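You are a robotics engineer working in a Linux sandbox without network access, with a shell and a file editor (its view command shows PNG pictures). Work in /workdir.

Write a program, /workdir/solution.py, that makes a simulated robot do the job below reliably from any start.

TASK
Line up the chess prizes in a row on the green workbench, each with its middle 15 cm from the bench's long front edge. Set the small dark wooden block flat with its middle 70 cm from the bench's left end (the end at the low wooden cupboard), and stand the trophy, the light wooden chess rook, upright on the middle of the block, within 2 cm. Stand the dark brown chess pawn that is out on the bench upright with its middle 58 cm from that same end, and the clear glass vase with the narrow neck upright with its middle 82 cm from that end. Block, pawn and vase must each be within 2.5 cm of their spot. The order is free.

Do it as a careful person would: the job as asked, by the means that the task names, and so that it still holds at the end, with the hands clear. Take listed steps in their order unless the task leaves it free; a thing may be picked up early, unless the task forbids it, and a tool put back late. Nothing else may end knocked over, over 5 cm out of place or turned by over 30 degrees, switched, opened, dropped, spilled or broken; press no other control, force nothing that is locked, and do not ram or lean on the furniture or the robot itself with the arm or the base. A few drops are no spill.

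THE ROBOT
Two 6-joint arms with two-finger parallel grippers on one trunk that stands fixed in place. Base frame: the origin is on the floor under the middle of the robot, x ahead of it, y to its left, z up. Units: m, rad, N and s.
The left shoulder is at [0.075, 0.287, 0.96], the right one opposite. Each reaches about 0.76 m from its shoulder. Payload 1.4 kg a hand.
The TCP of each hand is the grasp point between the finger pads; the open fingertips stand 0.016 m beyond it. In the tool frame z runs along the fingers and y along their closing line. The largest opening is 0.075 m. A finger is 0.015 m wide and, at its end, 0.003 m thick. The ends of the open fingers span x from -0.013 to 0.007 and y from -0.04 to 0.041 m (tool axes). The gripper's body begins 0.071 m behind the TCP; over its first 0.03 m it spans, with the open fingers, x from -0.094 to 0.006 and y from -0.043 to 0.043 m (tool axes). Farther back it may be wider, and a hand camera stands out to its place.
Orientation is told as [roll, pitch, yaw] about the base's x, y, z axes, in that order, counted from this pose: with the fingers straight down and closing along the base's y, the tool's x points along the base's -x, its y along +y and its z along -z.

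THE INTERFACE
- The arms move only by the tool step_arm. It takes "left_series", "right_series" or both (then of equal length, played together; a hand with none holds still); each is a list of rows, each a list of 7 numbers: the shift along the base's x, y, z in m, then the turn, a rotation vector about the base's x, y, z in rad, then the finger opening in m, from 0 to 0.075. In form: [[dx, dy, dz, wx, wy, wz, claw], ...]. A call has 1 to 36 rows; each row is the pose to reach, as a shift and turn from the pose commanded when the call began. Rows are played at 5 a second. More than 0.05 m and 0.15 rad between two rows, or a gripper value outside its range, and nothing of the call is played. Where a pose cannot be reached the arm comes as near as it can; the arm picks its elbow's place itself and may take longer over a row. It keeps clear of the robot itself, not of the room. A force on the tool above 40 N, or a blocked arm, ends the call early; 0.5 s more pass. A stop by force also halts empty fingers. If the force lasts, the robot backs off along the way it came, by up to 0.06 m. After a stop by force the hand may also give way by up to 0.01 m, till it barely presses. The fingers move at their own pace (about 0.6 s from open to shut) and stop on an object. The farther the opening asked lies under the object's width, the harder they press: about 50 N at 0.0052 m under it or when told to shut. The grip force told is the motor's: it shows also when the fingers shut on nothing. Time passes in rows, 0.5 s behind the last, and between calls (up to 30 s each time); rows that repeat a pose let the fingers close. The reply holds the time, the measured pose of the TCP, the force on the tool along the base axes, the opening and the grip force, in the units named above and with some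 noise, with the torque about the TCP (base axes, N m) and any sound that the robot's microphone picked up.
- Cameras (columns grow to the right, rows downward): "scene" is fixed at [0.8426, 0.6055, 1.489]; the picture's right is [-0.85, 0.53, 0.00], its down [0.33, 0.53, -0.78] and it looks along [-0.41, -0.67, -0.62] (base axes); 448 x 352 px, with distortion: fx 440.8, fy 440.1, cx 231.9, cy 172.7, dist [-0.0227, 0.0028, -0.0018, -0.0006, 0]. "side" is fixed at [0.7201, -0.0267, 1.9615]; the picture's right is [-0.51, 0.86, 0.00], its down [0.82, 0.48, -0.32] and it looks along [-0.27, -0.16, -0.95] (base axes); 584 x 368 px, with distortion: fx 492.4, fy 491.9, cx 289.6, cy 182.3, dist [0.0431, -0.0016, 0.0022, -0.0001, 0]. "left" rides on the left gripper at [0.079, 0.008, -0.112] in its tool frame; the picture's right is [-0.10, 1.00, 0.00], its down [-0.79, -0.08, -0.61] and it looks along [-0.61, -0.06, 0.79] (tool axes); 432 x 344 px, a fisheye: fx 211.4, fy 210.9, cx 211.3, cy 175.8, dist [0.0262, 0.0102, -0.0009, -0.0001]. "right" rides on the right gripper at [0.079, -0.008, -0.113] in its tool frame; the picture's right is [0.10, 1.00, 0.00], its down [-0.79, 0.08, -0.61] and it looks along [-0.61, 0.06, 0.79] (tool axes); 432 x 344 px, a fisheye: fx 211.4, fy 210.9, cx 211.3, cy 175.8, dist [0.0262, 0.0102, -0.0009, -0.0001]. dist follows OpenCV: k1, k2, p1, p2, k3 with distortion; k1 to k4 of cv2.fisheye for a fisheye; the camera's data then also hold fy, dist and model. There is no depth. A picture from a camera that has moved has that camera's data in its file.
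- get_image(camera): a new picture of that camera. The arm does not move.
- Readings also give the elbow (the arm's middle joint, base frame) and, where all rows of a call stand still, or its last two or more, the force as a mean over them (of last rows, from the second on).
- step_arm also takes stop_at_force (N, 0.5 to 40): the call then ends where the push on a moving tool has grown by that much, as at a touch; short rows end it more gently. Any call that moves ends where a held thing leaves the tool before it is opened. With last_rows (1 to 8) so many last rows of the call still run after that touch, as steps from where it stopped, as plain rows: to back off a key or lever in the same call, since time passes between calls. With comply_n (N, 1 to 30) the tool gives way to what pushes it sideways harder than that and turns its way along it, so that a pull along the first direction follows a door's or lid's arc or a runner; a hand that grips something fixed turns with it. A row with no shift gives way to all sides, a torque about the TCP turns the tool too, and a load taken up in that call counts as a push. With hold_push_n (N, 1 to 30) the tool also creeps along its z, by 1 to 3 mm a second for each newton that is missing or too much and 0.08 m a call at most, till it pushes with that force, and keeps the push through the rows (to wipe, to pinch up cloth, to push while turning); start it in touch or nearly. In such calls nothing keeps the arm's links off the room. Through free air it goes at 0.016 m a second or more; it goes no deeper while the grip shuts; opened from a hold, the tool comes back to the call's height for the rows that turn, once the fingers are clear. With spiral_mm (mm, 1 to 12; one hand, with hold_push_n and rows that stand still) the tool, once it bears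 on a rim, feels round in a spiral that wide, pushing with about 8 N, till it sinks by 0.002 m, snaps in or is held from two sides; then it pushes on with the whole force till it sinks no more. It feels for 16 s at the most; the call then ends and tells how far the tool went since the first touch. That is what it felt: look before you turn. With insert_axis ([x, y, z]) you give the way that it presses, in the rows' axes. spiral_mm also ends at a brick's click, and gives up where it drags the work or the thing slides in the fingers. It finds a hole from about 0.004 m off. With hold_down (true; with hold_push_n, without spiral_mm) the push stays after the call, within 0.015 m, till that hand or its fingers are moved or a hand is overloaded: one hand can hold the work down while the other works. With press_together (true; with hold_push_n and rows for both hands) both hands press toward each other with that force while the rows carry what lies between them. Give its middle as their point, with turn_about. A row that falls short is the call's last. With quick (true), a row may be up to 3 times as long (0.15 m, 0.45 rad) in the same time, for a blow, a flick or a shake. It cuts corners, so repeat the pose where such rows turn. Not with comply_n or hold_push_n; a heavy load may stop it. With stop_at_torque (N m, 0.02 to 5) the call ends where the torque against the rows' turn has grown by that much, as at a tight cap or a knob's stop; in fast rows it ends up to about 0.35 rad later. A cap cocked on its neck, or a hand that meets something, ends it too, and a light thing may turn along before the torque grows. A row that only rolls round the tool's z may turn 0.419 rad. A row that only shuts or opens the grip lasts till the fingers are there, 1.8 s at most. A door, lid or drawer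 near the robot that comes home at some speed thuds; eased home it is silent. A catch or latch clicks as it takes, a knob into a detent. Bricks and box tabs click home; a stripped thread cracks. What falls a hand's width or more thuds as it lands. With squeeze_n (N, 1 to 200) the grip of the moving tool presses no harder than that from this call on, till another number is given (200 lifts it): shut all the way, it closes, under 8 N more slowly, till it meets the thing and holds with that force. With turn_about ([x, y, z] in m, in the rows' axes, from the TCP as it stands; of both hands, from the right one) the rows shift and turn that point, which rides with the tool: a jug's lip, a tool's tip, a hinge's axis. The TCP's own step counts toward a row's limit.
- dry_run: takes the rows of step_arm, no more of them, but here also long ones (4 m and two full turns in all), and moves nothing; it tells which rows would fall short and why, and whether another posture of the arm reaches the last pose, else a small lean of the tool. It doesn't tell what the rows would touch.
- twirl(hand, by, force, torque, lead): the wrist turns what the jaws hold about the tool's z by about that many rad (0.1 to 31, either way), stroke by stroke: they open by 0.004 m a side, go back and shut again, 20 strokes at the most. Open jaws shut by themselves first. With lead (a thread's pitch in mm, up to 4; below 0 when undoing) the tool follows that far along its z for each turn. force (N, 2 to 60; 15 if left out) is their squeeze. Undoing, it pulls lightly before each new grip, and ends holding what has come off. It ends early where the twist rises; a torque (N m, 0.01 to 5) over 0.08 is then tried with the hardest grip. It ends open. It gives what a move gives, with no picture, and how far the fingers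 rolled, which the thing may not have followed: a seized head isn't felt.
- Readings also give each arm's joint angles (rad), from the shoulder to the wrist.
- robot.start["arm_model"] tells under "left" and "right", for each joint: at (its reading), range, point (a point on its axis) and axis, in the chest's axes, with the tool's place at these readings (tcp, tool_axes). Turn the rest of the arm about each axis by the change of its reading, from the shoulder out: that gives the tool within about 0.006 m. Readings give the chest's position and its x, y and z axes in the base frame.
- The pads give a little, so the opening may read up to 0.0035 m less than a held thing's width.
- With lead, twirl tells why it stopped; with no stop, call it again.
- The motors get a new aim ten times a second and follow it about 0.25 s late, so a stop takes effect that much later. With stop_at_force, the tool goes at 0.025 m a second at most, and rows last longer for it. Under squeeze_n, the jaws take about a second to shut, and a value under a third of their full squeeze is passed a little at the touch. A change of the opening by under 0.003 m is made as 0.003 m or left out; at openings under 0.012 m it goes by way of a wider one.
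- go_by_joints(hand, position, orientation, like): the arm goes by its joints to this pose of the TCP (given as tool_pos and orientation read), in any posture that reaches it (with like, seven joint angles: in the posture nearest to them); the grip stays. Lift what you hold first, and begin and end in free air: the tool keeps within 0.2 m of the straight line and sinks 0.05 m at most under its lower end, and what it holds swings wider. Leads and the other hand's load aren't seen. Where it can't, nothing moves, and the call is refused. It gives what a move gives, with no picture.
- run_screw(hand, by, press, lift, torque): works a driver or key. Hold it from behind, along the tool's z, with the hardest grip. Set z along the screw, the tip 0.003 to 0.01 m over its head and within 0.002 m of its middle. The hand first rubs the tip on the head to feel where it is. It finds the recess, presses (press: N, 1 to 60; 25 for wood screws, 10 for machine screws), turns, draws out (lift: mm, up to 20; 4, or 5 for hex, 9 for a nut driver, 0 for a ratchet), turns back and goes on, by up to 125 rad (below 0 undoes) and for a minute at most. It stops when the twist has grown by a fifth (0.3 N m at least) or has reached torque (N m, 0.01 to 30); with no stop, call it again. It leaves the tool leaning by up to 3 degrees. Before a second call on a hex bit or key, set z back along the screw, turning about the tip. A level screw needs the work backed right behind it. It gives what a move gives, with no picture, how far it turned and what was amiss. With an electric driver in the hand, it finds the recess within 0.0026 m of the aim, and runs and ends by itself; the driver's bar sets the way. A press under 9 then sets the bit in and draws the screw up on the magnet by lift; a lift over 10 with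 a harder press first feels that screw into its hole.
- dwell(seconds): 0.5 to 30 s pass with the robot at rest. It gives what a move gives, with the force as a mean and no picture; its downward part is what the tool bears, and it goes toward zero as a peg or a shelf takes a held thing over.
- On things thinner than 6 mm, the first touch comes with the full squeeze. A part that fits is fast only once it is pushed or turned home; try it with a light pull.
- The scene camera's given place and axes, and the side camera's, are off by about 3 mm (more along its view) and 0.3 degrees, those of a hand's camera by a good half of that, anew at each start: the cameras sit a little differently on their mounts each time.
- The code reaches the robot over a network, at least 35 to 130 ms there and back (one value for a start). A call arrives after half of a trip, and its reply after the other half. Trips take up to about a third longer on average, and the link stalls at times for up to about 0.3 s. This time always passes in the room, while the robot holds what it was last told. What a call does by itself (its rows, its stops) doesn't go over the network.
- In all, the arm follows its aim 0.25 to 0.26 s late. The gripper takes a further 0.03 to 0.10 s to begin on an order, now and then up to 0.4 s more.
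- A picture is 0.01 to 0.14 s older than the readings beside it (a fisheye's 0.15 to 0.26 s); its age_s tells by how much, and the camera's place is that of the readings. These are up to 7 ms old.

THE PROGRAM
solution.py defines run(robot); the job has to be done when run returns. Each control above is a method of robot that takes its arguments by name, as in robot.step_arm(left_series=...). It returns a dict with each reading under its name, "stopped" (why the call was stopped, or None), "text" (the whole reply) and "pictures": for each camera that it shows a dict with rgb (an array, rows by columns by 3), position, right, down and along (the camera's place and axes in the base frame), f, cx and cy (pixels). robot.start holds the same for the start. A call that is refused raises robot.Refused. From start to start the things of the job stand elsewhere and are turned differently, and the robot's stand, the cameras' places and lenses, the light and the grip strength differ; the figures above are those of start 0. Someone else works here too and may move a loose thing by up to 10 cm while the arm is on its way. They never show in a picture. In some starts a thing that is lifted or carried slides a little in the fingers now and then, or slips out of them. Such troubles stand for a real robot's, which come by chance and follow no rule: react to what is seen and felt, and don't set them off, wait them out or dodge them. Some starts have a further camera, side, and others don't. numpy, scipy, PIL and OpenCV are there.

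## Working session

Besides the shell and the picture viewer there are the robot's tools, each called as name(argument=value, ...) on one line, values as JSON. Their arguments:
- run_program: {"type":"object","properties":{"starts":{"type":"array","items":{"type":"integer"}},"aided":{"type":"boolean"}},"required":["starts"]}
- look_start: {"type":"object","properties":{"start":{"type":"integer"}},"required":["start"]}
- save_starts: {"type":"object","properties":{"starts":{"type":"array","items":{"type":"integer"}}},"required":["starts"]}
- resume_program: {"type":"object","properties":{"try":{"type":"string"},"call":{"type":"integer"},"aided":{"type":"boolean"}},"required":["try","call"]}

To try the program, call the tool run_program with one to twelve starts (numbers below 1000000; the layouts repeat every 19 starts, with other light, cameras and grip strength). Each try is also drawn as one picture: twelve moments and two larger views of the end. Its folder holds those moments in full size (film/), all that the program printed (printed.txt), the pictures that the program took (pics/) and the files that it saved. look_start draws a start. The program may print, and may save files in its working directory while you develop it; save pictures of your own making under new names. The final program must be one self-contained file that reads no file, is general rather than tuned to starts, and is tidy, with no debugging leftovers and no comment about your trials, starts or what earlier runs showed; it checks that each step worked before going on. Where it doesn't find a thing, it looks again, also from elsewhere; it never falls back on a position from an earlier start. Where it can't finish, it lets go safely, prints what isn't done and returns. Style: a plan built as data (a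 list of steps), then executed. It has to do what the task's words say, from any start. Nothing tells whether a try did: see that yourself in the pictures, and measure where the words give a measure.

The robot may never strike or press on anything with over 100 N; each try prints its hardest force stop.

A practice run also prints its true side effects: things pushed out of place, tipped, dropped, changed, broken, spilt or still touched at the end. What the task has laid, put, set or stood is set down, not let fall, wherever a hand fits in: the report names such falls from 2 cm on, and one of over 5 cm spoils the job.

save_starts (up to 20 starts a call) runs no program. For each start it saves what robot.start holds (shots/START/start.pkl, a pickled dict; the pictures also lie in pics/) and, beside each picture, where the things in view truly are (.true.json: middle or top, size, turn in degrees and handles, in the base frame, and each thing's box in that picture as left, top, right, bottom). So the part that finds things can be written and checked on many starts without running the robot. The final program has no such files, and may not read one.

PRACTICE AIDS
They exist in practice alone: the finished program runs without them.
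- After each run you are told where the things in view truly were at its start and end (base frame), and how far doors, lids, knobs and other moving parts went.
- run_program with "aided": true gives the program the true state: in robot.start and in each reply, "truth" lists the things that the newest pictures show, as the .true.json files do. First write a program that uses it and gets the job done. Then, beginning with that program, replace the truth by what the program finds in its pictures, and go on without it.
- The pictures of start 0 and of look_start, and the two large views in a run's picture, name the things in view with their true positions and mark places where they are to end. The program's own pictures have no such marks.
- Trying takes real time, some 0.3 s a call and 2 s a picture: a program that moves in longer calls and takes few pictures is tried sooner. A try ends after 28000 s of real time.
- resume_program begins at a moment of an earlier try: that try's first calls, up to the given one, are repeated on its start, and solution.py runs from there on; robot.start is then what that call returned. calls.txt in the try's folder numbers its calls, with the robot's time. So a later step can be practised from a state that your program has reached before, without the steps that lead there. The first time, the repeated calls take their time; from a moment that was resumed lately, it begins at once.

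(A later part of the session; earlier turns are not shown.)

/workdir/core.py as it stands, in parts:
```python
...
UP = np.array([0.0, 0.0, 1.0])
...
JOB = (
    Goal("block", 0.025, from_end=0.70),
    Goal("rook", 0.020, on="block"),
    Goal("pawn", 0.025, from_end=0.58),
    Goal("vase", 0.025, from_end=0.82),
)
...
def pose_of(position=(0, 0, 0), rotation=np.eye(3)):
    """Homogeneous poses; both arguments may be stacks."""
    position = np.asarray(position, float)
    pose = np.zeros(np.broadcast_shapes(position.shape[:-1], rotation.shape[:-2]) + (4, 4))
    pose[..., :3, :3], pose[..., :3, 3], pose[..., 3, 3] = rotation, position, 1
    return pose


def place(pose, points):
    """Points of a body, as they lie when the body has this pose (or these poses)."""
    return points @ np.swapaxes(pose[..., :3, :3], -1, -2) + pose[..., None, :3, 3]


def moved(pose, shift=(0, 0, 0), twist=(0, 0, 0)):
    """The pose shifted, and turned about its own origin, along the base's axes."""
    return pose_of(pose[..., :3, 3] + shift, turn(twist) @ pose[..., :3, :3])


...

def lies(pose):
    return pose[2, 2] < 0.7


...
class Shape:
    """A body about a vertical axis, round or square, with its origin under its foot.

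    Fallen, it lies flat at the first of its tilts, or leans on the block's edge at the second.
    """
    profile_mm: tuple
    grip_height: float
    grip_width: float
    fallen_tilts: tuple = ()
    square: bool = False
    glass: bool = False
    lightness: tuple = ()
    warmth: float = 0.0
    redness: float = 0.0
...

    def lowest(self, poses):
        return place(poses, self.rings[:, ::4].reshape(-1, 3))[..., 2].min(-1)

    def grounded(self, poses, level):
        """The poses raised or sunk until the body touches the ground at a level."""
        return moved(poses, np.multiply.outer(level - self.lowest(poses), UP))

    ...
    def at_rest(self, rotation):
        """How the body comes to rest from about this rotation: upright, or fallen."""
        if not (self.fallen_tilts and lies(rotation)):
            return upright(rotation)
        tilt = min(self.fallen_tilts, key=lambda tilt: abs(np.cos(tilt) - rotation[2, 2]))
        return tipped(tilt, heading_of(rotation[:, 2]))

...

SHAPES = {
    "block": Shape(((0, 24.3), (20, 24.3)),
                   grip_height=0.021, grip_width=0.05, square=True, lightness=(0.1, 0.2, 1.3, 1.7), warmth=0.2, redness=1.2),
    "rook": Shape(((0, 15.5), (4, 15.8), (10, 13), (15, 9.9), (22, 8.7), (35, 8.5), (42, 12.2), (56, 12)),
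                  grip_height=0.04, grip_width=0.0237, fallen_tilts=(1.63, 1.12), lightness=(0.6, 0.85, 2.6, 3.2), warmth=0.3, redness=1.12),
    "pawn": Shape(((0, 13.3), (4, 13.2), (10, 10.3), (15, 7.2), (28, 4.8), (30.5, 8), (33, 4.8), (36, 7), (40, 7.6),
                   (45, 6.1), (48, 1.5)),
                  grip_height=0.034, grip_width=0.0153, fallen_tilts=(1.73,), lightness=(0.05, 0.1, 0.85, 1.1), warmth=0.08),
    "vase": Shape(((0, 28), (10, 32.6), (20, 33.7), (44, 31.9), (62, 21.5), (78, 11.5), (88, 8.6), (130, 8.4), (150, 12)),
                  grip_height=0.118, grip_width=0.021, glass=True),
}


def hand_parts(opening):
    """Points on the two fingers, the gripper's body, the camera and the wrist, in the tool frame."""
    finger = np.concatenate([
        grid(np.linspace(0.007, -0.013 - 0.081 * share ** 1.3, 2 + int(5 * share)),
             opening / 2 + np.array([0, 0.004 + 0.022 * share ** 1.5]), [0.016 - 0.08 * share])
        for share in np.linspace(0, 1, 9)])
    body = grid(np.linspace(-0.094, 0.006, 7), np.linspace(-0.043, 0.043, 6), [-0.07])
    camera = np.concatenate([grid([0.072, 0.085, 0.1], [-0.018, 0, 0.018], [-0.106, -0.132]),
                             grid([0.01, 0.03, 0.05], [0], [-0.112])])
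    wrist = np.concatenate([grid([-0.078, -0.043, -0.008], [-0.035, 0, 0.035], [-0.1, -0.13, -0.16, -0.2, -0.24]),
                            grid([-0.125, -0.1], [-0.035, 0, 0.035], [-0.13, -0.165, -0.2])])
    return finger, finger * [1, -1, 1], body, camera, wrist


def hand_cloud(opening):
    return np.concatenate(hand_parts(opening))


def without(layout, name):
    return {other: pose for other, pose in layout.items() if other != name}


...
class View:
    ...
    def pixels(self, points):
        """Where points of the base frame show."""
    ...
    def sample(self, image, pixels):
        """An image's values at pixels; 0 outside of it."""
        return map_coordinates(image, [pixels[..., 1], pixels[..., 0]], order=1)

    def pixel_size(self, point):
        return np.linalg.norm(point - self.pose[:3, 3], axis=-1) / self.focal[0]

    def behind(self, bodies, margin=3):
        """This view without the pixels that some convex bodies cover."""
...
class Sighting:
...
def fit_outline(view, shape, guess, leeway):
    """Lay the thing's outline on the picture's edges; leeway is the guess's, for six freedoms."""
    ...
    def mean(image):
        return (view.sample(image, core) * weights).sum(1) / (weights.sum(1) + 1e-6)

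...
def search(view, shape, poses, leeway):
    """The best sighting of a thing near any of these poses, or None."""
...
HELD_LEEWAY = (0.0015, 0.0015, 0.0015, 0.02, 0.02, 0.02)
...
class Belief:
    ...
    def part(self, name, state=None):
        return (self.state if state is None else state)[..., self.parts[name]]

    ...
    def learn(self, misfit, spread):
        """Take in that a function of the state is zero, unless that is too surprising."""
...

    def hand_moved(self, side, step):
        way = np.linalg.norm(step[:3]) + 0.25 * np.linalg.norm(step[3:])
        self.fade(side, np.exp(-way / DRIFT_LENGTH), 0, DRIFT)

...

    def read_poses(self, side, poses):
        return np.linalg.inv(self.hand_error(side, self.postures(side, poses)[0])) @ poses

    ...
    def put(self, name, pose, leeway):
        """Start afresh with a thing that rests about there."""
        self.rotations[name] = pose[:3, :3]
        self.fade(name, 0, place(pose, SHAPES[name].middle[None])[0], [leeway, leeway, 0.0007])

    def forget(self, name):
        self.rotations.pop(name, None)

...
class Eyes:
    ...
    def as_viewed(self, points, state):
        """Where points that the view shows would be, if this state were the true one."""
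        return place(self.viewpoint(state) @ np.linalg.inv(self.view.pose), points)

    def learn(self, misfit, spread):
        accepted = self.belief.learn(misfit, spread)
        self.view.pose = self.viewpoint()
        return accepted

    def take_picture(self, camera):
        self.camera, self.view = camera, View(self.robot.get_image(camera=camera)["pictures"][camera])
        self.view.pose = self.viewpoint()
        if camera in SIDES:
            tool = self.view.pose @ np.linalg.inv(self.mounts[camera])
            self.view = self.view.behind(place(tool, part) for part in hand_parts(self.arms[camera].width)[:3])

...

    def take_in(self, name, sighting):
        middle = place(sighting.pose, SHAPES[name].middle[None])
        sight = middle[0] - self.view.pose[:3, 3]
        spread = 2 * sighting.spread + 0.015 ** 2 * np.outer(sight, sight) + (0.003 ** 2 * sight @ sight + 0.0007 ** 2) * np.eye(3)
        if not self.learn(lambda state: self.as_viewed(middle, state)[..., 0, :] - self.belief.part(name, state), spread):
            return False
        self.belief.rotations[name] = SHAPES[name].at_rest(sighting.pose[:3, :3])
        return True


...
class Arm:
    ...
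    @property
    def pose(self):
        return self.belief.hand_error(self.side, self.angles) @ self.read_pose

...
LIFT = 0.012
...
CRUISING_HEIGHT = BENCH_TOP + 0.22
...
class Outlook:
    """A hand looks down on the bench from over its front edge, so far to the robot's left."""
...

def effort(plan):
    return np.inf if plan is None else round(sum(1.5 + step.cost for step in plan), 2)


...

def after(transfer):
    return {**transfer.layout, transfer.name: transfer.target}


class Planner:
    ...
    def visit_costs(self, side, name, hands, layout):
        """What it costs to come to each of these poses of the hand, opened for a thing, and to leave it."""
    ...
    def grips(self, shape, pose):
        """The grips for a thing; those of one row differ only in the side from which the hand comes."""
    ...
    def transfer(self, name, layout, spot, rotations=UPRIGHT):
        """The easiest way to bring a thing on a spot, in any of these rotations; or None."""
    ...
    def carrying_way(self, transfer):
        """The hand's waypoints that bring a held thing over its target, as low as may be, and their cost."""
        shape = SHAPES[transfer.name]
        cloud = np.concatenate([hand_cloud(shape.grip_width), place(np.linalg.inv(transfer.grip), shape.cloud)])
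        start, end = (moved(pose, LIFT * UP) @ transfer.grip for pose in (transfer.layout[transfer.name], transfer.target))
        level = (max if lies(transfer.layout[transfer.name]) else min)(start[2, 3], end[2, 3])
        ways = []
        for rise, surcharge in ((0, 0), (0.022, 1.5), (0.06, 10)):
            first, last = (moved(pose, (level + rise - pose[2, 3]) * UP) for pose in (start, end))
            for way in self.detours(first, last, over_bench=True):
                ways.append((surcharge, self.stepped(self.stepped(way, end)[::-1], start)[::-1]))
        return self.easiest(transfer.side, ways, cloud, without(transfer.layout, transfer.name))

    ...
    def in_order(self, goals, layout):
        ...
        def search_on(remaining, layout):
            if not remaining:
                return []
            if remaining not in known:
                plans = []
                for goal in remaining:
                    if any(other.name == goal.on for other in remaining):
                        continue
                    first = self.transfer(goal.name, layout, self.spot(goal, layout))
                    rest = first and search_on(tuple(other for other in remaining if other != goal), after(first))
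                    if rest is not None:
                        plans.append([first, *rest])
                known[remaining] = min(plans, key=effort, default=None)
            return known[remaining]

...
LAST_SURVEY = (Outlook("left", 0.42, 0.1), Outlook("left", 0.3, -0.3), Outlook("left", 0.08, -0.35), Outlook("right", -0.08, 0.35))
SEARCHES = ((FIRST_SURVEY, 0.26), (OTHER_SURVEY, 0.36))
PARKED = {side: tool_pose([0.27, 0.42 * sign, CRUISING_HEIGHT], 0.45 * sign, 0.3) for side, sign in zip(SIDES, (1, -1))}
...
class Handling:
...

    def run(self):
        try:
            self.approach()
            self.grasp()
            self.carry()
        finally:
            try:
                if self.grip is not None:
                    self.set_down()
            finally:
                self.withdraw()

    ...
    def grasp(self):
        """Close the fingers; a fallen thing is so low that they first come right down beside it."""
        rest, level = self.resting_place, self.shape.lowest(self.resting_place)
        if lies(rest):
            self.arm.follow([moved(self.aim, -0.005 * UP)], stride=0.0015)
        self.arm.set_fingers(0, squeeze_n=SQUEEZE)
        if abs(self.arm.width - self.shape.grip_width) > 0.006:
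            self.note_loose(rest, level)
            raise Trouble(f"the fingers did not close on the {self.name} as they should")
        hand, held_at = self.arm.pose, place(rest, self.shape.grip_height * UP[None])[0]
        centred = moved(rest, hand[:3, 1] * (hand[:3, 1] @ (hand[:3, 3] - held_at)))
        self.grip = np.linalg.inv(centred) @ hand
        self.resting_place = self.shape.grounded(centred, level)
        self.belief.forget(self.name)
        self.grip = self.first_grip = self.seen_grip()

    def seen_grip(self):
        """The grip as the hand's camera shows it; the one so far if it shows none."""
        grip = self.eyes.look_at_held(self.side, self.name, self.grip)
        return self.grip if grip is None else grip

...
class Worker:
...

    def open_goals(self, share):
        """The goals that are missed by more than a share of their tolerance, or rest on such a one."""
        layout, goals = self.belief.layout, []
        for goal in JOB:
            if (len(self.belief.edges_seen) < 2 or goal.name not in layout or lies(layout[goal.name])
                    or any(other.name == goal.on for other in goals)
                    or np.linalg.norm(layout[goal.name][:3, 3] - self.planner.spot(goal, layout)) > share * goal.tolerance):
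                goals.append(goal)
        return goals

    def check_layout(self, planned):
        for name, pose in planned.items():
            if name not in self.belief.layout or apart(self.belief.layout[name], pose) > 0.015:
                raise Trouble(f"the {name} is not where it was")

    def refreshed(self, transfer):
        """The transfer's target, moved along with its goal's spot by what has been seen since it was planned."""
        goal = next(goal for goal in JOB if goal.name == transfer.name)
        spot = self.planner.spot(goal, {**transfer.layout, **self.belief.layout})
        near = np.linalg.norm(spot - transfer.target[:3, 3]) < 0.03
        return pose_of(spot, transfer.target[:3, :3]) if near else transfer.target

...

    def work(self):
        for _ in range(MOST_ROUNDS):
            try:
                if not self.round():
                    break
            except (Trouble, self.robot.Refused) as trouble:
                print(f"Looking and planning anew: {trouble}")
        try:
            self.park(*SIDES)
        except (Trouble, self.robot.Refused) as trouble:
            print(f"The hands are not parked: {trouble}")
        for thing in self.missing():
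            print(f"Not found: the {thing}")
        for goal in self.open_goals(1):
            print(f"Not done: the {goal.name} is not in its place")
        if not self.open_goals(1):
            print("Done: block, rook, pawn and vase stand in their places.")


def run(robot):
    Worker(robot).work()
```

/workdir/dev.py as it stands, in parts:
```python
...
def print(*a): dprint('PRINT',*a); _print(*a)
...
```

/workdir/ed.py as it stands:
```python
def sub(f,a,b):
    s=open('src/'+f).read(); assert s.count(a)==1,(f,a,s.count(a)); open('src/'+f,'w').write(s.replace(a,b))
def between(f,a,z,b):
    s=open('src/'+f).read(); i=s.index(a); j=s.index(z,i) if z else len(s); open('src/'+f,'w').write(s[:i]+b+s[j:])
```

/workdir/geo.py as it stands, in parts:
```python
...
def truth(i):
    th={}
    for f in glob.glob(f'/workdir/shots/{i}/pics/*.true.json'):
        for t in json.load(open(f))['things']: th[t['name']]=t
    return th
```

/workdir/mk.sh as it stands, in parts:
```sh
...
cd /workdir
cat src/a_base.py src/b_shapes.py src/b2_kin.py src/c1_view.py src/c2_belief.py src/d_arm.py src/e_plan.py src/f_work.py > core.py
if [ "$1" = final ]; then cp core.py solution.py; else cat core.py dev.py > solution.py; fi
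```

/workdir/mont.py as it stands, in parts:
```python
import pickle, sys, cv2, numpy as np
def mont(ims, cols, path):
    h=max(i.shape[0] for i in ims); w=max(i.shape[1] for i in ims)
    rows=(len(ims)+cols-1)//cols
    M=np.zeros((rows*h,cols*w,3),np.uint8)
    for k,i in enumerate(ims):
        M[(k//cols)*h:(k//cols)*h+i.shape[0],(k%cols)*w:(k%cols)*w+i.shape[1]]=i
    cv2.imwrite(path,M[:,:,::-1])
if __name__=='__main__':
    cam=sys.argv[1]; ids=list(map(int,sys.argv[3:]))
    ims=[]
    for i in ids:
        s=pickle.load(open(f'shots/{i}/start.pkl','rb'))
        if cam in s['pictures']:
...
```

View /workdir/runs/018_start66/film.png

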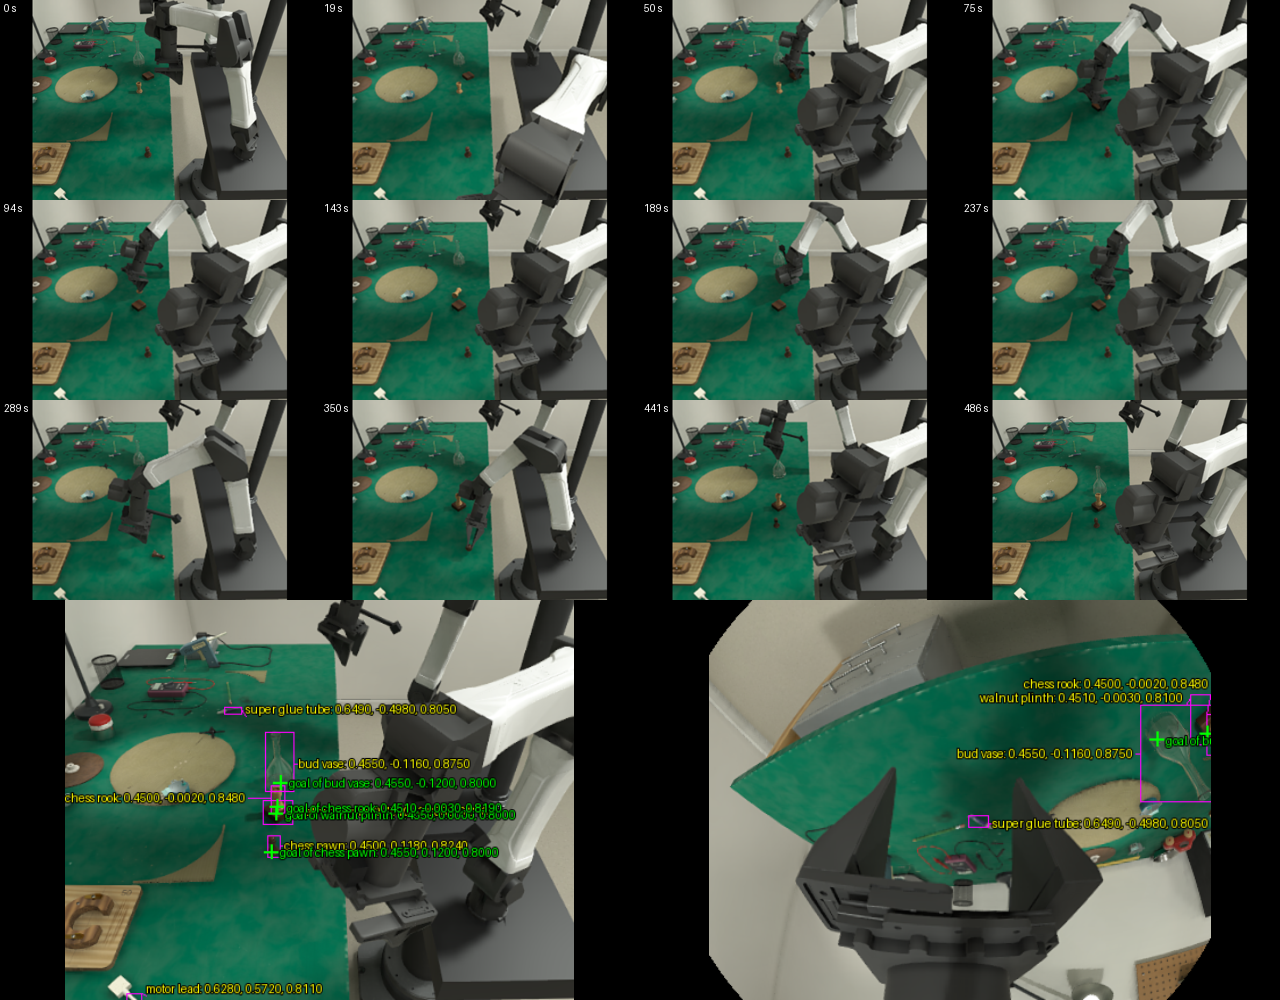

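```bash
cd /workdir && tail -45 runs/018_start63/dbg.txt | cut -c1-230; cat pv.py | head -40
```

```text
187 held pH:0.76 b:0.96 w 15.1 change (array([ 0., -0., -0.]), array([ 0., -0.,  0.])) z 13 true dz 13 dxy [6. 1.] tilt 1
189 held pH:0.76 b:0.97 w 15.1 change (array([ 0., -0., -0.]), array([ 0., -0.,  0.])) z 14 true dz 14 dxy [ 6. -1.] tilt 0
191 held pH:0.79 b:0.96 w 15.1 change (array([ 0., -0., -0.]), array([ 0., -0.,  0.])) z 13 true dz 13 dxy [ 5. -1.] tilt 1
-- set_down pawn t 230.9
-- withdraw pawn t 236.4
199 look left p:1.00 b:0.98 | b[4 0 0] p[ 5 -1  0] | bench [ 1. -3.] [-0.4 -0.4  0.3 -5.7 -2.5 -0.4]
201 look left p:1.00 r:0.90 b:0.91 | b[4 0 0] p[ 5 -1  0] r[ 4 -1  0] | bench [ 1. -3.] [-0.4 -0.4  0.3 -5.7 -2.5 -0.4]
203 look scene v:0.92 r:0.56 r*:0.56 r*:0.49 r*:0.53 r*:0.49 r*:0.50 r*:0.63 r*:0.29 r*:0.48 r*:0.59 p:0.94 | p[ 5 -1  0] r[ 4 -2  0] v[-1  2  0] | bench [ 1. -3.] 
-- approach vase t 76.9
205 look right v:0.61 r:0.75 r*:0.85 r*:0.50 r*:0.39 r*:0.59 r*:0.56 r*:0.70 r*:0.71 r*:0.82 r*:0.82 b:0.74 | b[4 0 0] r[3 1 0] v[-1  2  0] | bench [ 1. -3.] [-0.4  0.1  0.3  1.9 -0.7  3.6]
207 look right v:0.56 r:0.77 r*:0.77 r*:0.43 r*:0.58 r*:0.38 r*:0.42 r*:0.75 r*:0.39 r*:0.72 r*:0.74 b:0.82 | b[4 0 0] r[4 2 0] v[-1  1  0] | bench [ 1. -3.] [-0.4  0.1  0.3  1.9 -0.7  3.6]
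209 look right v:0.59 b:0.60 | b[4 0 0] v[-1  1  0] | bench [ 1. -3.] [-0.3  0.1  0.4  1.9 -0.7  3.6]
211 look right v:0.46 | v[-1  1  0] | bench [ 1. -3.] [-0.3  0.1  0.4  1.9 -0.7  3.7]
213 look right v:0.51 | v[-1  1  0] | bench [ 0. -3.] [-0.3  0.1  0.4  1.9 -0.7  3.7]
216 look right v:0.57 | v[-1  1  0] | bench [ 1. -3.] [-0.3  0.1  0.4  1.9 -0.7  3.6]
-- grasp vase t 260.0
218 held vH:0.74 vH:0.29 vH:0.46 w 20.9 change (array([1., 2., 1.]), array([ 0., -0., -0.])) z 0 true dz -1 dxy [-1.  1.] tilt 1
-- carry vase t 263.0
221 held vH:0.66 vH:0.37 vH:0.39 w 20.5 change (array([ 0., -1.,  0.]), array([-1.,  0., -0.])) z 13 true dz 12 dxy [-0.  2.] tilt 1
223 held vH:0.45 vH:0.40 vH:0.44 vH:0.24 vH:0.27 b:0.72 w 20.5 change (array([ 1., -0., -0.]), array([-0.,  0.,  0.])) z 13 true dz 12 dxy [-1.  3.] tilt 1
225 held vH:0.58 vH:0.45 vH:0.44 vH:0.20 vH:0.20 b:0.93 w 20.5 change (array([ 0., -1.,  0.]), array([-0.,  0.,  0.])) z 13 true dz 13 dxy [-0.  3.] tilt 1
227 held vH:0.65 vH:0.49 vH:0.41 vH:0.14 vH:0.18 r:0.77 b:0.95 w 20.5 change (array([ 1., -2.,  1.]), array([-0.,  0., -0.])) z 14 true dz 14 dxy [-0.  2.] tilt 1
229 held vH:0.60 vH:0.58 vH:0.37 vH:0.17 vH:0.26 r:0.77 b:0.86 w 20.5 change (array([ 1., -2.,  1.]), array([-1., -0., -0.])) z 15 true dz 15 dxy [-0.  0.] tilt 1
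235 held vH:0.60 vH:0.60 vH:0.39 vH:0.20 vH:0.26 r:0.70 b:0.82 w 20.5 change (array([ 0., -2.,  3.]), array([-1.,  0., -0.])) z 12 true dz 11 dxy [-1. -1.] tilt 1
-- set_down vase t 281.5
-- withdraw vase t 288.2
244 look right v:0.78 r:0.65 r*:0.81 r*:0.48 r*:0.40 r*:0.48 r*:0.34 r*:0.59 r*:0.62 r*:0.81 r*:0.72 b:0.85 p:0.94 | b[4 1 0] p[5 0 0] r[4 0 0] v[ 2 -1  0] | bench [ 1. -3.] [-0.4  0.2  0.4  1.9 -0.7  3.6]
246 look right v:0.79 r:0.66 r*:0.63 r*:0.42 r*:0.42 r*:0.73 r*:0.35 r*:0.58 r*:0.19 r*:0.83 r*:0.30 b:0.87 p:0.96 | b[4 1 0] p[5 0 0] r[ 35  40 -22]L-128 v[ 1 -2  0] | bench [ 1. -3.] [-0.4  0.2  0.4  1.9 -0.7  3.5]
PLAN rook r L40>-24 y52>150 c8.6
248 look scene v:0.83 r:- r*:0.55 r*:0.50 r*:0.55 r*:0.52 r*:0.53 r*:0.66 r*:0.31 r*:0.26 r*:0.65 r*:0.55 r*:0.50 r*:0.55 r*:0.52 r*:0.53 r*:0.66 r*:0.31 r*:0.26 r*:0.65 b:0.77 p:0.94 | b[4 1 0] p[5 0 0] v[ 2 -1  0] | bench [ 1. -
PRINT Looking and planning anew: the rook is not where it was
249 look scene v:0.82 b:0.76 p:0.94 r*:0.56 r*:0.54 r*:0.53 r*:0.53 r*:0.54 r*:0.65 r*:0.29 r*:0.53 r*:0.63 | b[4 1 0] p[5 0 0] v[2 0 0] | bench [ 1. -3.] 
251 look left p:0.99 v:0.60 b:0.86 r*:0.90 r*:0.85 r*:0.82 r*:0.43 r*:0.53 r*:0.59 r*:0.83 r*:0.85 r*:0.49 | b[4 1 0] p[ 4 -1  0] r[4 0 0] v[2 0 0] | bench [ 1. -3.] [-0.4 -0.4  0.3 -5.7 -2.5 -0.4]
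253 look left p:1.00 r:0.91 b:0.71 v:0.91 | b[4 1 0] p[4 0 0] r[3 0 0] v[3 0 0] | bench [ 1. -4.] [-0.4 -0.4  0.3 -5.7 -2.5 -0.4]
255 look left p:0.98 b:0.67 | b[4 1 0] p[4 0 0] | bench [ 1. -4.] [-0.4 -0.4  0.3 -5.7 -2.5 -0.4]
257 look left  |  | bench [ 1. -3.] [-0.5 -0.4  0.3 -5.6 -2.5 -0.4]
260 look right v:0.72 r:0.62 r*:0.69 r*:0.48 r*:0.36 r*:0.68 r*:0.48 r*:0.46 r*:0.42 r*:0.74 r*:0.37 b:0.91 p:0.95 | b[4 1 0] p[4 0 0] r[4 0 0] v[3 0 0] | bench [ 1. -3.] [-0.5  0.4  0.5  1.8 -0.7  3.5]
262 look right v:0.90 r:0.55 r*:0.68 r*:0.50 r*:0.41 r*:0.50 r*:0.29 r*:0.65 r*:0.10 r*:0.68 r*:0.40 b:0.75 p:0.71 p*:0.45 p*:0.77 p*:0.49 p*:0.49 p*:0.77 | b[4 0 0] p[ 4 -1  0] r[ 4 -1  0] v[3 0 0] | bench [ 1. -3.] [-0.5  0.3  0
264 look scene v:0.81 r:0.41 r*:0.55 r*:0.47 r*:0.55 r*:0.50 r*:0.52 r*:0.58 r*:0.30 r*:0.55 r*:0.59 r*:0.55 r*:0.47 r*:0.55 r*:0.50 r*:0.52 r*:0.58 r*:0.30 r*:0.55 r*:0.59 p:0.94 | p[ 4 -1  0] v[3 0 0] | bench [ 1. -3.] 
266 look left p:0.98 r:0.94 b:0.73 | b[4 0 0] p[ 4 -1  0] r[ 4 -1  0] | bench [ 1. -4.] [-0.5 -0.4  0.3 -5.6 -2.5 -0.4]
268 look left p:1.00 r:0.87 b:0.71 | b[4 0 0] p[ 4 -1  0] r[ 4 -1  0] | bench [ 1. -3.] [-0.5 -0.4  0.3 -5.7 -2.5 -0.4]
270 look left r:0.91 p:1.00 b:0.92 v:0.56 | b[4 0 0] p[ 4 -1  0] r[ 4 -1  0] v[3 0 0] | bench [ 1. -4.] [-0.5 -0.3  0.3 -5.7 -2.5 -0.4]
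273 look right v:0.75 r:0.69 r*:0.71 r*:0.73 r*:0.39 r*:0.69 r*:0.29 r*:0.48 r*:0.38 r*:0.79 r*:0.36 b:0.93 p:0.96 | b[4 0 0] p[ 4 -1  0] r[ 4 -1  0] v[3 0 0] | bench [ 1. -4.] [-0.5  0.4  0.6  1.7 -0.7  3.4]
PRINT Done: block, rook, pawn and vase stand in their places.
cpu 53.674304706
# pv.py RUN idx... : raw pictures
import pickle,sys,numpy as np,cv2
from mont import mont
ims=[]
for a in sys.argv[1:]:
    run_,ids=a.split(':'); L=pickle.load(open('runs/'+run_+'/log.pkl','rb'))
    for i in map(int,ids.split(',')):
        (c,p),=L[i][1]['pictures'].items(); im=p['rgb'].copy(); cv2.putText(im,f'{run_[-3:]} {i} {L[i][0]}',(5,20),0,.6,(255,255,0),2); ims.append(im)
mont(ims,4,'v/p.png')
```

```bash
cd /workdir && cat ed.py; awk 'length>118 {print FILENAME":"FNR": "length}' src/*.py | wc -l; awk 'length>120 {print FILENAME":"FNR": "$0}' src/*.py; python -m pyflakes core.py 2>&1 | head -3; python --version
```

```text
def sub(f,a,b):
    s=open('src/'+f).read(); assert s.count(a)==1,(f,a,s.count(a)); open('src/'+f,'w').write(s.replace(a,b))
def between(f,a,z,b):
    s=open('src/'+f).read(); i=s.index(a); j=s.index(z,i) if z else len(s); open('src/'+f,'w').write(s[:i]+b+s[j:])
22
src/b_shapes.py:104:                    grip_height=0.021, grip_width=0.05, square=True, lightness=(0.1, 0.2, 1.3, 1.7), warmth=0.2, redness=1.2),
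src/b_shapes.py:106:                   grip_height=0.04, grip_width=0.0237, fallen_tilts=(1.63, 1.12), lightness=(0.6, 0.85, 2.6, 3.2), warmth=0.3, redness=1.12),
src/b_shapes.py:109:                   grip_height=0.034, grip_width=0.0153, fallen_tilts=(1.73,), lightness=(0.05, 0.1, 0.85, 1.1), warmth=0.08),
src/b_shapes.py:110:     "vase": Shape(((0, 28), (10, 32.6), (20, 33.7), (44, 31.9), (62, 21.5), (78, 11.5), (88, 8.6), (130, 8.4), (150, 12)),
src/c2_belief.py:189:                 for sighting in (fit_outline(view, shape, poses[-4], HELD_LEEWAY), search(view, shape, poses, HELD_LEEWAY)):
src/c2_belief.py:231:         return self.view.behind(place(pose, SHAPES[other].cloud) for other, pose in without(self.belief.layout, name).items()
src/c2_belief.py:240:         if view.sample(view.usable, core).mean() < 0.3 or shape.radius < 4 * view.pixel_size(middle) or not (minded or steep):
src/c2_belief.py:242:         doubt = self.belief.doubt(lambda state: self.as_viewed(middle[None], state)[..., 0, :] - self.belief.part(name, state))
src/c2_belief.py:263:         spots = spots[(shape.radius > 4 * view.pixel_size(spots)) & (view.sample(self.view.usable, view.pixels(spots)) > 0)
src/c2_belief.py:299:         spread = 2 * sighting.spread + 0.015 ** 2 * np.outer(sight, sight) + (0.003 ** 2 * sight @ sight + 0.0007 ** 2) * np.eye(3)
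src/c2_belief.py:300:         if not self.learn(lambda state: self.as_viewed(middle, state)[..., 0, :] - self.belief.part(name, state), spread):
src/e_plan.py:96:         positions = [self.belief.part("front")[0] + 0.03, outlook.leftward, CRUISING_HEIGHT] - np.outer(changes, [0.15, 0, 0])
src/e_plan.py:133:         wobble = np.array([8 * np.linalg.norm(shape.at_rest(rotation)[:, 2] - rotation[:, 2]) for rotation in rotations])
src/e_plan.py:139:                 costs = crowded + taking[:, None] + wobble + self.visit_costs(side, name, targets @ grips[:, None], layout)
src/e_plan.py:154:         start, end = (moved(pose, LIFT * UP) @ transfer.grip for pose in (transfer.layout[transfer.name], transfer.target))
src/f_work.py:3: FIRST_SURVEY = (Outlook("left", 0.08, -0.35), Outlook("left", 0.28), Outlook("left", 0.45, 0.1), Outlook("left", 0.6, 0.3),
src/f_work.py:6:                 Outlook("right", -0.02, 0.1, 0.45), Outlook("right", -0.2, 0.5, 0.5), Outlook("right", -0.42, -0.3, 0.45))
src/f_work.py:7: LAST_SURVEY = (Outlook("left", 0.42, 0.1), Outlook("left", 0.3, -0.3), Outlook("left", 0.08, -0.35), Outlook("right", -0.08, 0.35))
src/f_work.py:131:         self.belief.put(self.name, self.shape.grounded(pose_of(pose[:3, 3], self.shape.at_rest(pose[:3, :3])), level), leeway)
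src/f_work.py:203:                     or np.linalg.norm(layout[goal.name][:3, 3] - self.planner.spot(goal, layout)) > share * goal.tolerance):
python3.13: No module named pyflakes
Python 3.13.15
```

```bash
cd /workdir && cp -r src src_v2a && cat > /tmp/e1.py <<'EOF'
import sys; sys.path.insert(0,'/workdir')
from ed import sub, between
between('b_shapes.py','SHAPES = {','\n\n\ndef hand_parts','''SHAPES = {
    "block": Shape(((0, 24.3), (20, 24.3)),
                   grip_height=0.021, grip_width=0.05, square=True,
                   lightness=(0.1, 0.2, 1.3, 1.7), warmth=0.2, redness=1.2),
    "rook": Shape(((0, 15.5), (4, 15.8), (10, 13), (15, 9.9), (22, 8.7), (35, 8.5), (42, 12.2), (56, 12)),
                  grip_height=0.04, grip_width=0.0237, fallen_tilts=(1.63, 1.12),
                  lightness=(0.6, 0.85, 2.6, 3.2), warmth=0.3, redness=1.12),
    "pawn": Shape(((0, 13.3), (4, 13.2), (10, 10.3), (15, 7.2), (28, 4.8), (30.5, 8), (33, 4.8), (36, 7),
                   (40, 7.6), (45, 6.1), (48, 1.5)),
                  grip_height=0.034, grip_width=0.0153, fallen_tilts=(1.73,),
                  lightness=(0.05, 0.1, 0.85, 1.1), warmth=0.08),
    "vase": Shape(((0, 28), (10, 32.6), (20, 33.7), (44, 31.9), (62, 21.5), (78, 11.5), (88, 8.6), (130, 8.4),
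                   (150, 12)),
                  grip_height=0.118, grip_width=0.021, glass=True),
}''')
sub('b_shapes.py','''    Fallen, it lies flat at the first of its tilts, or leans on the block's edge at the second.
''','''    Fallen, it lies flat at the first of its tilts, or leans on the block's edge at the second.
    Lightness, warmth and redness are the range and the least values of its colour, as a View has them.
''')

sub('c2_belief.py','''                for sighting in (fit_outline(view, shape, poses[-4], HELD_LEEWAY), search(view, shape, poses, HELD_LEEWAY)):
''','''                not_slid = fit_outline(view, shape, poses[np.abs(slides[:, 2]).argmin()], HELD_LEEWAY)
                for sighting in (not_slid, search(view, shape, poses, HELD_LEEWAY)):
''')
sub('c2_belief.py','''        return self.view.behind(place(pose, SHAPES[other].cloud) for other, pose in without(self.belief.layout, name).items()
''','''        others = without(self.belief.layout, name)
        return self.view.behind(place(pose, SHAPES[other].cloud) for other, pose in others.items()
''')
sub('c2_belief.py','''        if view.sample(view.usable, core).mean() < 0.3 or shape.radius < 4 * view.pixel_size(middle) or not (minded or steep):
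            return False
        doubt = self.belief.doubt(lambda state: self.as_viewed(middle[None], state)[..., 0, :] - self.belief.part(name, state))
''','''        visible = view.sample(view.usable, core).mean() >= 0.3 and shape.radius >= 4 * view.pixel_size(middle)
        if not (visible and (minded or steep)):
            return False
        doubt = self.belief.doubt(self.misfit_of_thing(name, middle.copy()))
''')
sub('c2_belief.py','''        spots = spots[(shape.radius > 4 * view.pixel_size(spots)) & (view.sample(self.view.usable, view.pixels(spots)) > 0)
                      & (np.linalg.norm(spots - eye, axis=1) < np.maximum(3 * (eye[2] - spots[:, 2]), 0.3))]
''','''        in_sight = view.sample(self.view.usable, view.pixels(spots)) > 0
        near = np.linalg.norm(spots - eye, axis=1) < np.maximum(3 * (eye[2] - spots[:, 2]), 0.3)
        spots = spots[in_sight & near & (shape.radius > 4 * view.pixel_size(spots))]
''')
between('c2_belief.py','    def take_in(self',"        self.belief.rotations[name] = SHAPES[name].at_rest",'''    def misfit_of_thing(self, name, middle):
        """How far a state has a thing from the middle that the view shows."""
        return lambda state: self.as_viewed(middle[None], state)[..., 0, :] - self.belief.part(name, state)

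    def take_in(self, name, sighting):
        """Learn from a sighting; tells whether it fits what is known."""
        middle = place(sighting.pose, SHAPES[name].middle[None])[0]
        sight = middle - self.view.pose[:3, 3]
        spread = (2 * sighting.spread + 0.015 ** 2 * np.outer(sight, sight)
                  + (0.003 ** 2 * sight @ sight + 0.0007 ** 2) * np.eye(3))
        if not self.learn(self.misfit_of_thing(name, middle), spread):
            return False
''')

sub('e_plan.py','''        positions = [self.belief.part("front")[0] + 0.03, outlook.leftward, CRUISING_HEIGHT] - np.outer(changes, [0.15, 0, 0])
''','''        over_edge = [self.belief.part("front")[0] + 0.03, outlook.leftward, CRUISING_HEIGHT]
        positions = over_edge - np.outer(changes, [0.15, 0, 0])
''')
sub('e_plan.py','''        wobble = np.array([8 * np.linalg.norm(shape.at_rest(rotation)[:, 2] - rotation[:, 2]) for rotation in rotations])
''','''        wobble = 8 * np.linalg.norm([shape.at_rest(rotation)[:, 2] - rotation[:, 2] for rotation in rotations], axis=1)
''')
sub('e_plan.py','''                costs = crowded + taking[:, None] + wobble + self.visit_costs(side, name, targets @ grips[:, None], layout)
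''','''                leaving = self.visit_costs(side, name, targets @ grips[:, None], layout)
                costs = crowded + taking[:, None] + wobble + leaving
''')
sub('e_plan.py','''        shape = SHAPES[transfer.name]
        cloud = np.concatenate([hand_cloud(shape.grip_width), place(np.linalg.inv(transfer.grip), shape.cloud)])
        start, end = (moved(pose, LIFT * UP) @ transfer.grip for pose in (transfer.layout[transfer.name], transfer.target))
        level = (max if lies(transfer.layout[transfer.name]) else min)(start[2, 3], end[2, 3])
''','''        shape, source = SHAPES[transfer.name], transfer.layout[transfer.name]
        cloud = np.concatenate([hand_cloud(shape.grip_width), place(np.linalg.inv(transfer.grip), shape.cloud)])
        start, end = (moved(pose, LIFT * UP) @ transfer.grip for pose in (source, transfer.target))
        level = (max if lies(source) else min)(start[2, 3], end[2, 3])
''')
sub('e_plan.py','''                    if any(other.name == goal.on for other in remaining):
                        continue
''','''                    if goal.on and (goal.on not in layout or any(other.name == goal.on for other in remaining)):
                        continue
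''')

between('f_work.py','FIRST_SURVEY =','SEARCHES =','''FIRST_SURVEY = (Outlook("left", 0.08, -0.35), Outlook("left", 0.28), Outlook("left", 0.45, 0.1),
                Outlook("left", 0.6, 0.3), Outlook("right", -0.08, 0.35), Outlook("right", -0.3))
OTHER_SURVEY = (Outlook("left", 0.58, 0.5, 0.45), Outlook("left", 0.4, -0.3), Outlook("left", 0.18, 0.2, 0.5),
                Outlook("right", -0.02, 0.1, 0.45), Outlook("right", -0.2, 0.5, 0.5),
                Outlook("right", -0.42, -0.3, 0.45))
LAST_SURVEY = (Outlook("left", 0.42, 0.1), Outlook("left", 0.3, -0.3), Outlook("left", 0.08, -0.35),
               Outlook("right", -0.08, 0.35))
''')
sub('f_work.py','''        self.belief.put(self.name, self.shape.grounded(pose_of(pose[:3, 3], self.shape.at_rest(pose[:3, :3])), level), leeway)
''','''        settled = pose_of(pose[:3, 3], self.shape.at_rest(pose[:3, :3]))
        self.belief.put(self.name, self.shape.grounded(settled, level), leeway)
''')
between('f_work.py','    def open_goals(self','    def check_layout','''    def miss(self, goal):
        """How far the goal's thing stands from its spot; infinite if it lies or is not known."""
        layout = self.belief.layout
        if {goal.name, goal.on or goal.name} - layout.keys() or len(self.belief.edges_seen) < 2:
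            return np.inf
        pose = layout[goal.name]
        return np.inf if lies(pose) else np.linalg.norm(pose[:3, 3] - self.planner.spot(goal, layout))

    def open_goals(self, share):
        """The goals that are missed by more than a share of their tolerance, or rest on such a one."""
        goals = []
        for goal in JOB:
            if self.miss(goal) > share * goal.tolerance or any(other.name == goal.on for other in goals):
                goals.append(goal)
        return goals

''')
sub('f_work.py','''        spot = self.planner.spot(goal, {**transfer.layout, **self.belief.layout})
''','''        layout = {**transfer.layout, **self.belief.layout}
        if goal.on and goal.on not in layout:
            return transfer.target
        spot = self.planner.spot(goal, layout)
''')
sub('f_work.py','''        self.belief.forget(self.name)
        self.grip = self.first_grip = self.seen_grip()
''','''        self.belief.forget(self.name)
        if not lies(rest):
            self.eyes.may_lie.discard(self.name)
        self.grip = self.first_grip = self.seen_grip()
''')
EOF
python /tmp/e1.py && ./mk.sh && awk 'length>120 {print FILENAME":"FNR": "$0}' src/*.py
cat > lint.py <<'EOF'
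import ast,re,sys,collections
src=open(sys.argv[1]).read(); t=ast.parse(src)
names=collections.Counter(re.findall(r'[A-Za-z_]\w*',re.sub(r'""".*?"""','',src,flags=re.S)))
for n in ast.walk(t):
    if isinstance(n,(ast.FunctionDef,ast.ClassDef)) and names[n.name]<2 and not n.name.startswith('__'): print('unused def',n.name)
    if isinstance(n,ast.Name) and isinstance(n.ctx,ast.Store) and names[n.id]<2: print('unused name',n.id,n.lineno)
    if isinstance(n,ast.Attribute) and isinstance(n.ctx,ast.Store) and names[n.attr]<2: print('unused attr',n.attr,n.lineno)
    if isinstance(n,ast.alias) and names[(n.asname or n.name)]<2: print('unused import',n.name)
    if isinstance(n,ast.FunctionDef):
        st={m.id for m in ast.walk(n) if isinstance(m,ast.Name) and isinstance(m.ctx,ast.Store)}|{a.arg for a in n.args.args}
        ld={m.id for m in ast.walk(n) if isinstance(m,ast.Name) and isinstance(m.ctx,ast.Load)}
        if st-ld-{'_','self'}: print('unused in',n.name,st-ld-{'_','self'})
        if not ast.get_docstring(n): print('   nodoc',n.name)
EOF
python lint.py core.py | tr '\n' ';'; cat tplan.py | head -30
```

```text
   nodoc heading_of;   nodoc lies;   nodoc hand_cloud;   nodoc without;   nodoc ramp;   nodoc blurred;   nodoc camera_pose;   nodoc effort;   nodoc opening_for;   nodoc bears_another;   nodoc after;   nodoc apart;   nodoc run;   nodoc height;   nodoc radius;   nodoc middle;   nodoc cloud;   nodoc rings;   nodoc fine_skin;   nodoc lowest;   nodoc __init__;   nodoc __init__;   nodoc pixel_size;   nodoc across;   nodoc mean;   nodoc __init__;   nodoc part;   nodoc hand_moved;   nodoc drifted;   nodoc read_poses;   nodoc on_bench;   nodoc from_front;   nodoc forget;   nodoc __init__;   nodoc learn;   nodoc take_picture;   nodoc nearest_first;   nodoc __init__;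   nodoc reading;   nodoc read_pose;   nodoc angles;   nodoc pose;   nodoc width;   nodoc set_fingers;   nodoc __init__;   nodoc strain;   nodoc __init__;   nodoc run;   nodoc aim;   nodoc held_pose;   nodoc __init__;   nodoc go;   nodoc park;   nodoc check_layout;   nodoc work;   nodoc of_bench;   nodoc inner_and_outer;   nodoc misfit_of;   nodoc length;   nodoc search_on;   nodoc misfit;# plan on true layouts (optionally with a thing moved)
import sys,pickle,json,time,types,glob
exec(open('core.py').read())
TN={'walnut plinth':'block','chess rook':'rook','chess pawn':'pawn','bud vase':'vase'}
def setup(k):
    st=pickle.load(open(f'shots/{k}/start.pkl','rb')); th={}
    for f in glob.glob(f'shots/{k}/pics/*.true.json'):
        for t in json.load(open(f))['things']: th[TN.get(t['name'],t['name'])]=t
    W=Worker(types.SimpleNamespace(start=st)); b=W.belief; s=th['workbench front strip']['top']
    b.part('front')[0]=s[0]-.12; b.part('end')[0]=s[1]+.9; b.edges_seen={'front','end'}
    for n in SHAPES:
        if n not in th: return None
        b.put(n,pose_of([*th[n]['centre'][:2],.8],turn([0,0,np.radians(th[n]['yaw'])])),.002)
    return W
def d(W,s):
    g=s.layout[s.name]@s.grip; way,_=W.planner.carrying_way(s); h=max((w@np.linalg.inv(s.grip))[2,3] for w in way)-.8
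    return '%s %s L%.0f c%.1f h%.0f'%(s.name,s.side[0],np.degrees(np.arccos(-g[2,2])),s.cost,h*1000)
if __name__=='__main__':
    rng=np.random.default_rng(int(sys.argv[1]))
    for k in map(int,sys.argv[2:]):
        W=setup(k)
        if not W: continue
        b=W.belief
        if sys.argv[1]!='0':
            for n in SHAPES:
                for _ in range(30):
                    a=rng.uniform(0,6.28); p=moved(b.layout[n],rng.uniform(.04,.1)*np.array([np.cos(a),np.sin(a),0]),[0,0,rng.uniform(-.5,.5)])
                    if .02<b.from_front(p[:3,3])<.23 and room_around(n,p[:3,3],b.layout)>.02: b.put(n,p,.002); break
        t=time.time(); P=W.planner.plan(list(JOB),b.layout)
        print(k,'%.0fs'%(time.time()-t),'INCOMPLETE' if len(P)<4 else '',' | '.join(d(W,s) for s in P),flush=True)
```

```bash
cd /workdir && cat > /tmp/e2.py <<'EOF'
import sys; sys.path.insert(0,'/workdir')
from ed import sub, between
def doc(f,line,text,indent):
    sub(f,line+'\n',line+'\n'+' '*indent+'"""'+text+'"""\n')
doc('a_base.py','def lies(pose):','Whether a thing in this pose has fallen over.',4)
doc('b_shapes.py','    def lowest(self, poses):',"The height of the body's lowest point in each pose.",8)
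doc('c1_view.py','    def pixel_size(self, point):','How many m a pixel spans at a point.',8)
doc('c2_belief.py','    def hand_moved(self, side, step):',"Let the hand's drift be the less known the farther it has gone.",8)
doc('c2_belief.py','    def read_poses(self, side, poses):',"What the readings show when a hand is truly at these poses.",8)
doc('c2_belief.py','    def take_picture(self, camera):',"Get a new view, without what the camera's own hand covers.",8)
doc('d_arm.py','    def pose(self):',"Where the hand is believed to be in truth.",8)
doc('e_plan.py','def effort(plan):',"What a list of transfers costs; infinite for none.",4)
doc('e_plan.py','def after(transfer):',"The layout that a transfer leaves.",4)
doc('f_work.py','    def check_layout(self, planned):',"Give up the plan if a thing has been moved since it was made.",8)
doc('f_work.py','    def work(self):',"Go round after round, clear the hands and tell how the job stands.",8)
sub('f_work.py','''    def run(self):
        try:
''','''    def run(self):
        """Whatever goes wrong on the way, a held thing is set down and the hand drawn back."""
        try:
''')
EOF
python /tmp/e2.py && ./mk.sh final && cmp core.py solution.py && OMP_NUM_THREADS=1 python tplan.py 0 $(seq 0 18); grep -n -B3 -A1 '^# ---' core.py | head -80; tail -c 200 core.py | cat -A | tail -4
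```

```text
0 4s  block r L40 c2.6 h12 | rook r L35 c2.4 h32 | pawn l L20 c0.4 h12 | vase r L30 c1.2 h12
1 4s  block r L40 c3.1 h12 | rook l L30 c2.2 h32 | pawn l L15 c0.3 h12 | vase r L30 c1.5 h12
2 5s  block r L25 c2.5 h12 | rook l L20 c1.7 h32 | pawn l L10 c0.3 h12 | vase r L25 c0.9 h12
3 4s  block r L35 c2.1 h12 | rook l L35 c2.4 h32 | pawn l L20 c0.4 h12 | vase r L35 c1.4 h12
4 3s  block r L40 c5.3 h12 | rook l L40 c2.6 h32 | pawn l L25 c1.0 h12 | vase r L40 c2.1 h12
5 48s  rook l L30 c1.3 h12 | pawn l L25 c1.2 h12 | vase r L40 c1.5 h12 | block r L40 c5.3 h12 | rook l L40 c2.6 h32
6 4s  block r L40 c2.7 h12 | rook l L30 c2.2 h32 | pawn l L15 c0.3 h12 | vase r L30 c1.4 h12
7 2s  block r L50 c5.3 h12 | rook r L50 c4.1 h32 | pawn l L40 c1.9 h12 | vase r L50 c3.4 h12
8 3s  block r L30 c2.0 h12 | rook r L35 c2.2 h32 | pawn l L20 c0.8 h12 | vase r L30 c1.3 h12
9 6s  block r L25 c2.3 h12 | rook r L25 c1.8 h32 | pawn l L15 c0.5 h12 | vase r L20 c1.0 h12
10 5s  block r L30 c3.1 h12 | rook r L35 c2.2 h32 | pawn l L20 c0.8 h12 | vase r L35 c1.4 h12
11 3s  block r L25 c1.4 h12 | rook r L30 c2.0 h32 | pawn l L25 c1.0 h12 | vase r L25 c0.9 h12
12 59s  rook r L20 c0.7 h12 | block r L25 c1.4 h12 | rook r L30 c2.0 h32 | pawn l L25 c1.1 h12 | vase r L25 c0.6 h12
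13 4s  block r L35 c2.8 h12 | rook l L35 c2.1 h32 | pawn l L20 c0.8 h12 | vase r L40 c1.4 h12
14 6s  block r L30 c3.0 h12 | rook r L35 c2.3 h32 | pawn l L20 c0.4 h12 | vase r L25 c1.4 h12
15 5s  block r L15 c2.3 h12 | rook r L20 c1.6 h32 | pawn l L15 c0.3 h12 | vase r L20 c1.0 h12
16 2s  block r L30 c2.0 h12 | rook r L35 c2.3 h32 | pawn l L20 c0.8 h12 | vase r L35 c1.4 h12
17 5s  block r L30 c4.7 h12 | rook r L35 c2.0 h32 | pawn l L20 c0.7 h12 | vase r L25 c1.3 h12
18 4s  block r L30 c1.5 h12 | rook l L35 c2.3 h32 | pawn l L20 c0.8 h12 | vase r L30 c1.3 h12
20-BENCH_SLAB = 0.03
21-
22-
23:# ------------------------------------------------------------------------------ the job
24-
--
44-    """A step did not work out."""
45-
46-
47:# ----------------------------------------------------------------------------- geometry
48-
--
126-    return np.stack(np.meshgrid(*axes, indexing="ij"), -1).reshape(-1, len(axes))
127-
128-
129:# --------------------------------------------------------------------------- the things
130-
--
286-    return gap
287-
288-
289:# --------------------------------------------------------------------- the arms' joints
290-
--
351-        return heading_of(position - self.points[0])
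352-
353-
354:# ------------------------------------------------------------------------- the pictures
355-
--
590-    return max(sightings, key=lambda sighting: sighting.match, default=None)
591-
592-
593:# --------------------------------------------------------------------------- the belief
594-
--
908-        return True
909-
910-
911:# ----------------------------------------------------------------------------- the arms
912-
--
996-        self.send(np.zeros((3, 6)), **options)
997-
998-
999:# ----------------------------------------------------------------------------- planning
1000-
--
1293-        return next(filter(None, rescues), None) or self.plan(ready, layout)
1294-
1295-
1296:# ---------------------------------------------------------------------------- the doing
1297-
$
$
def run(robot):$
    Worker(robot).work()$
```

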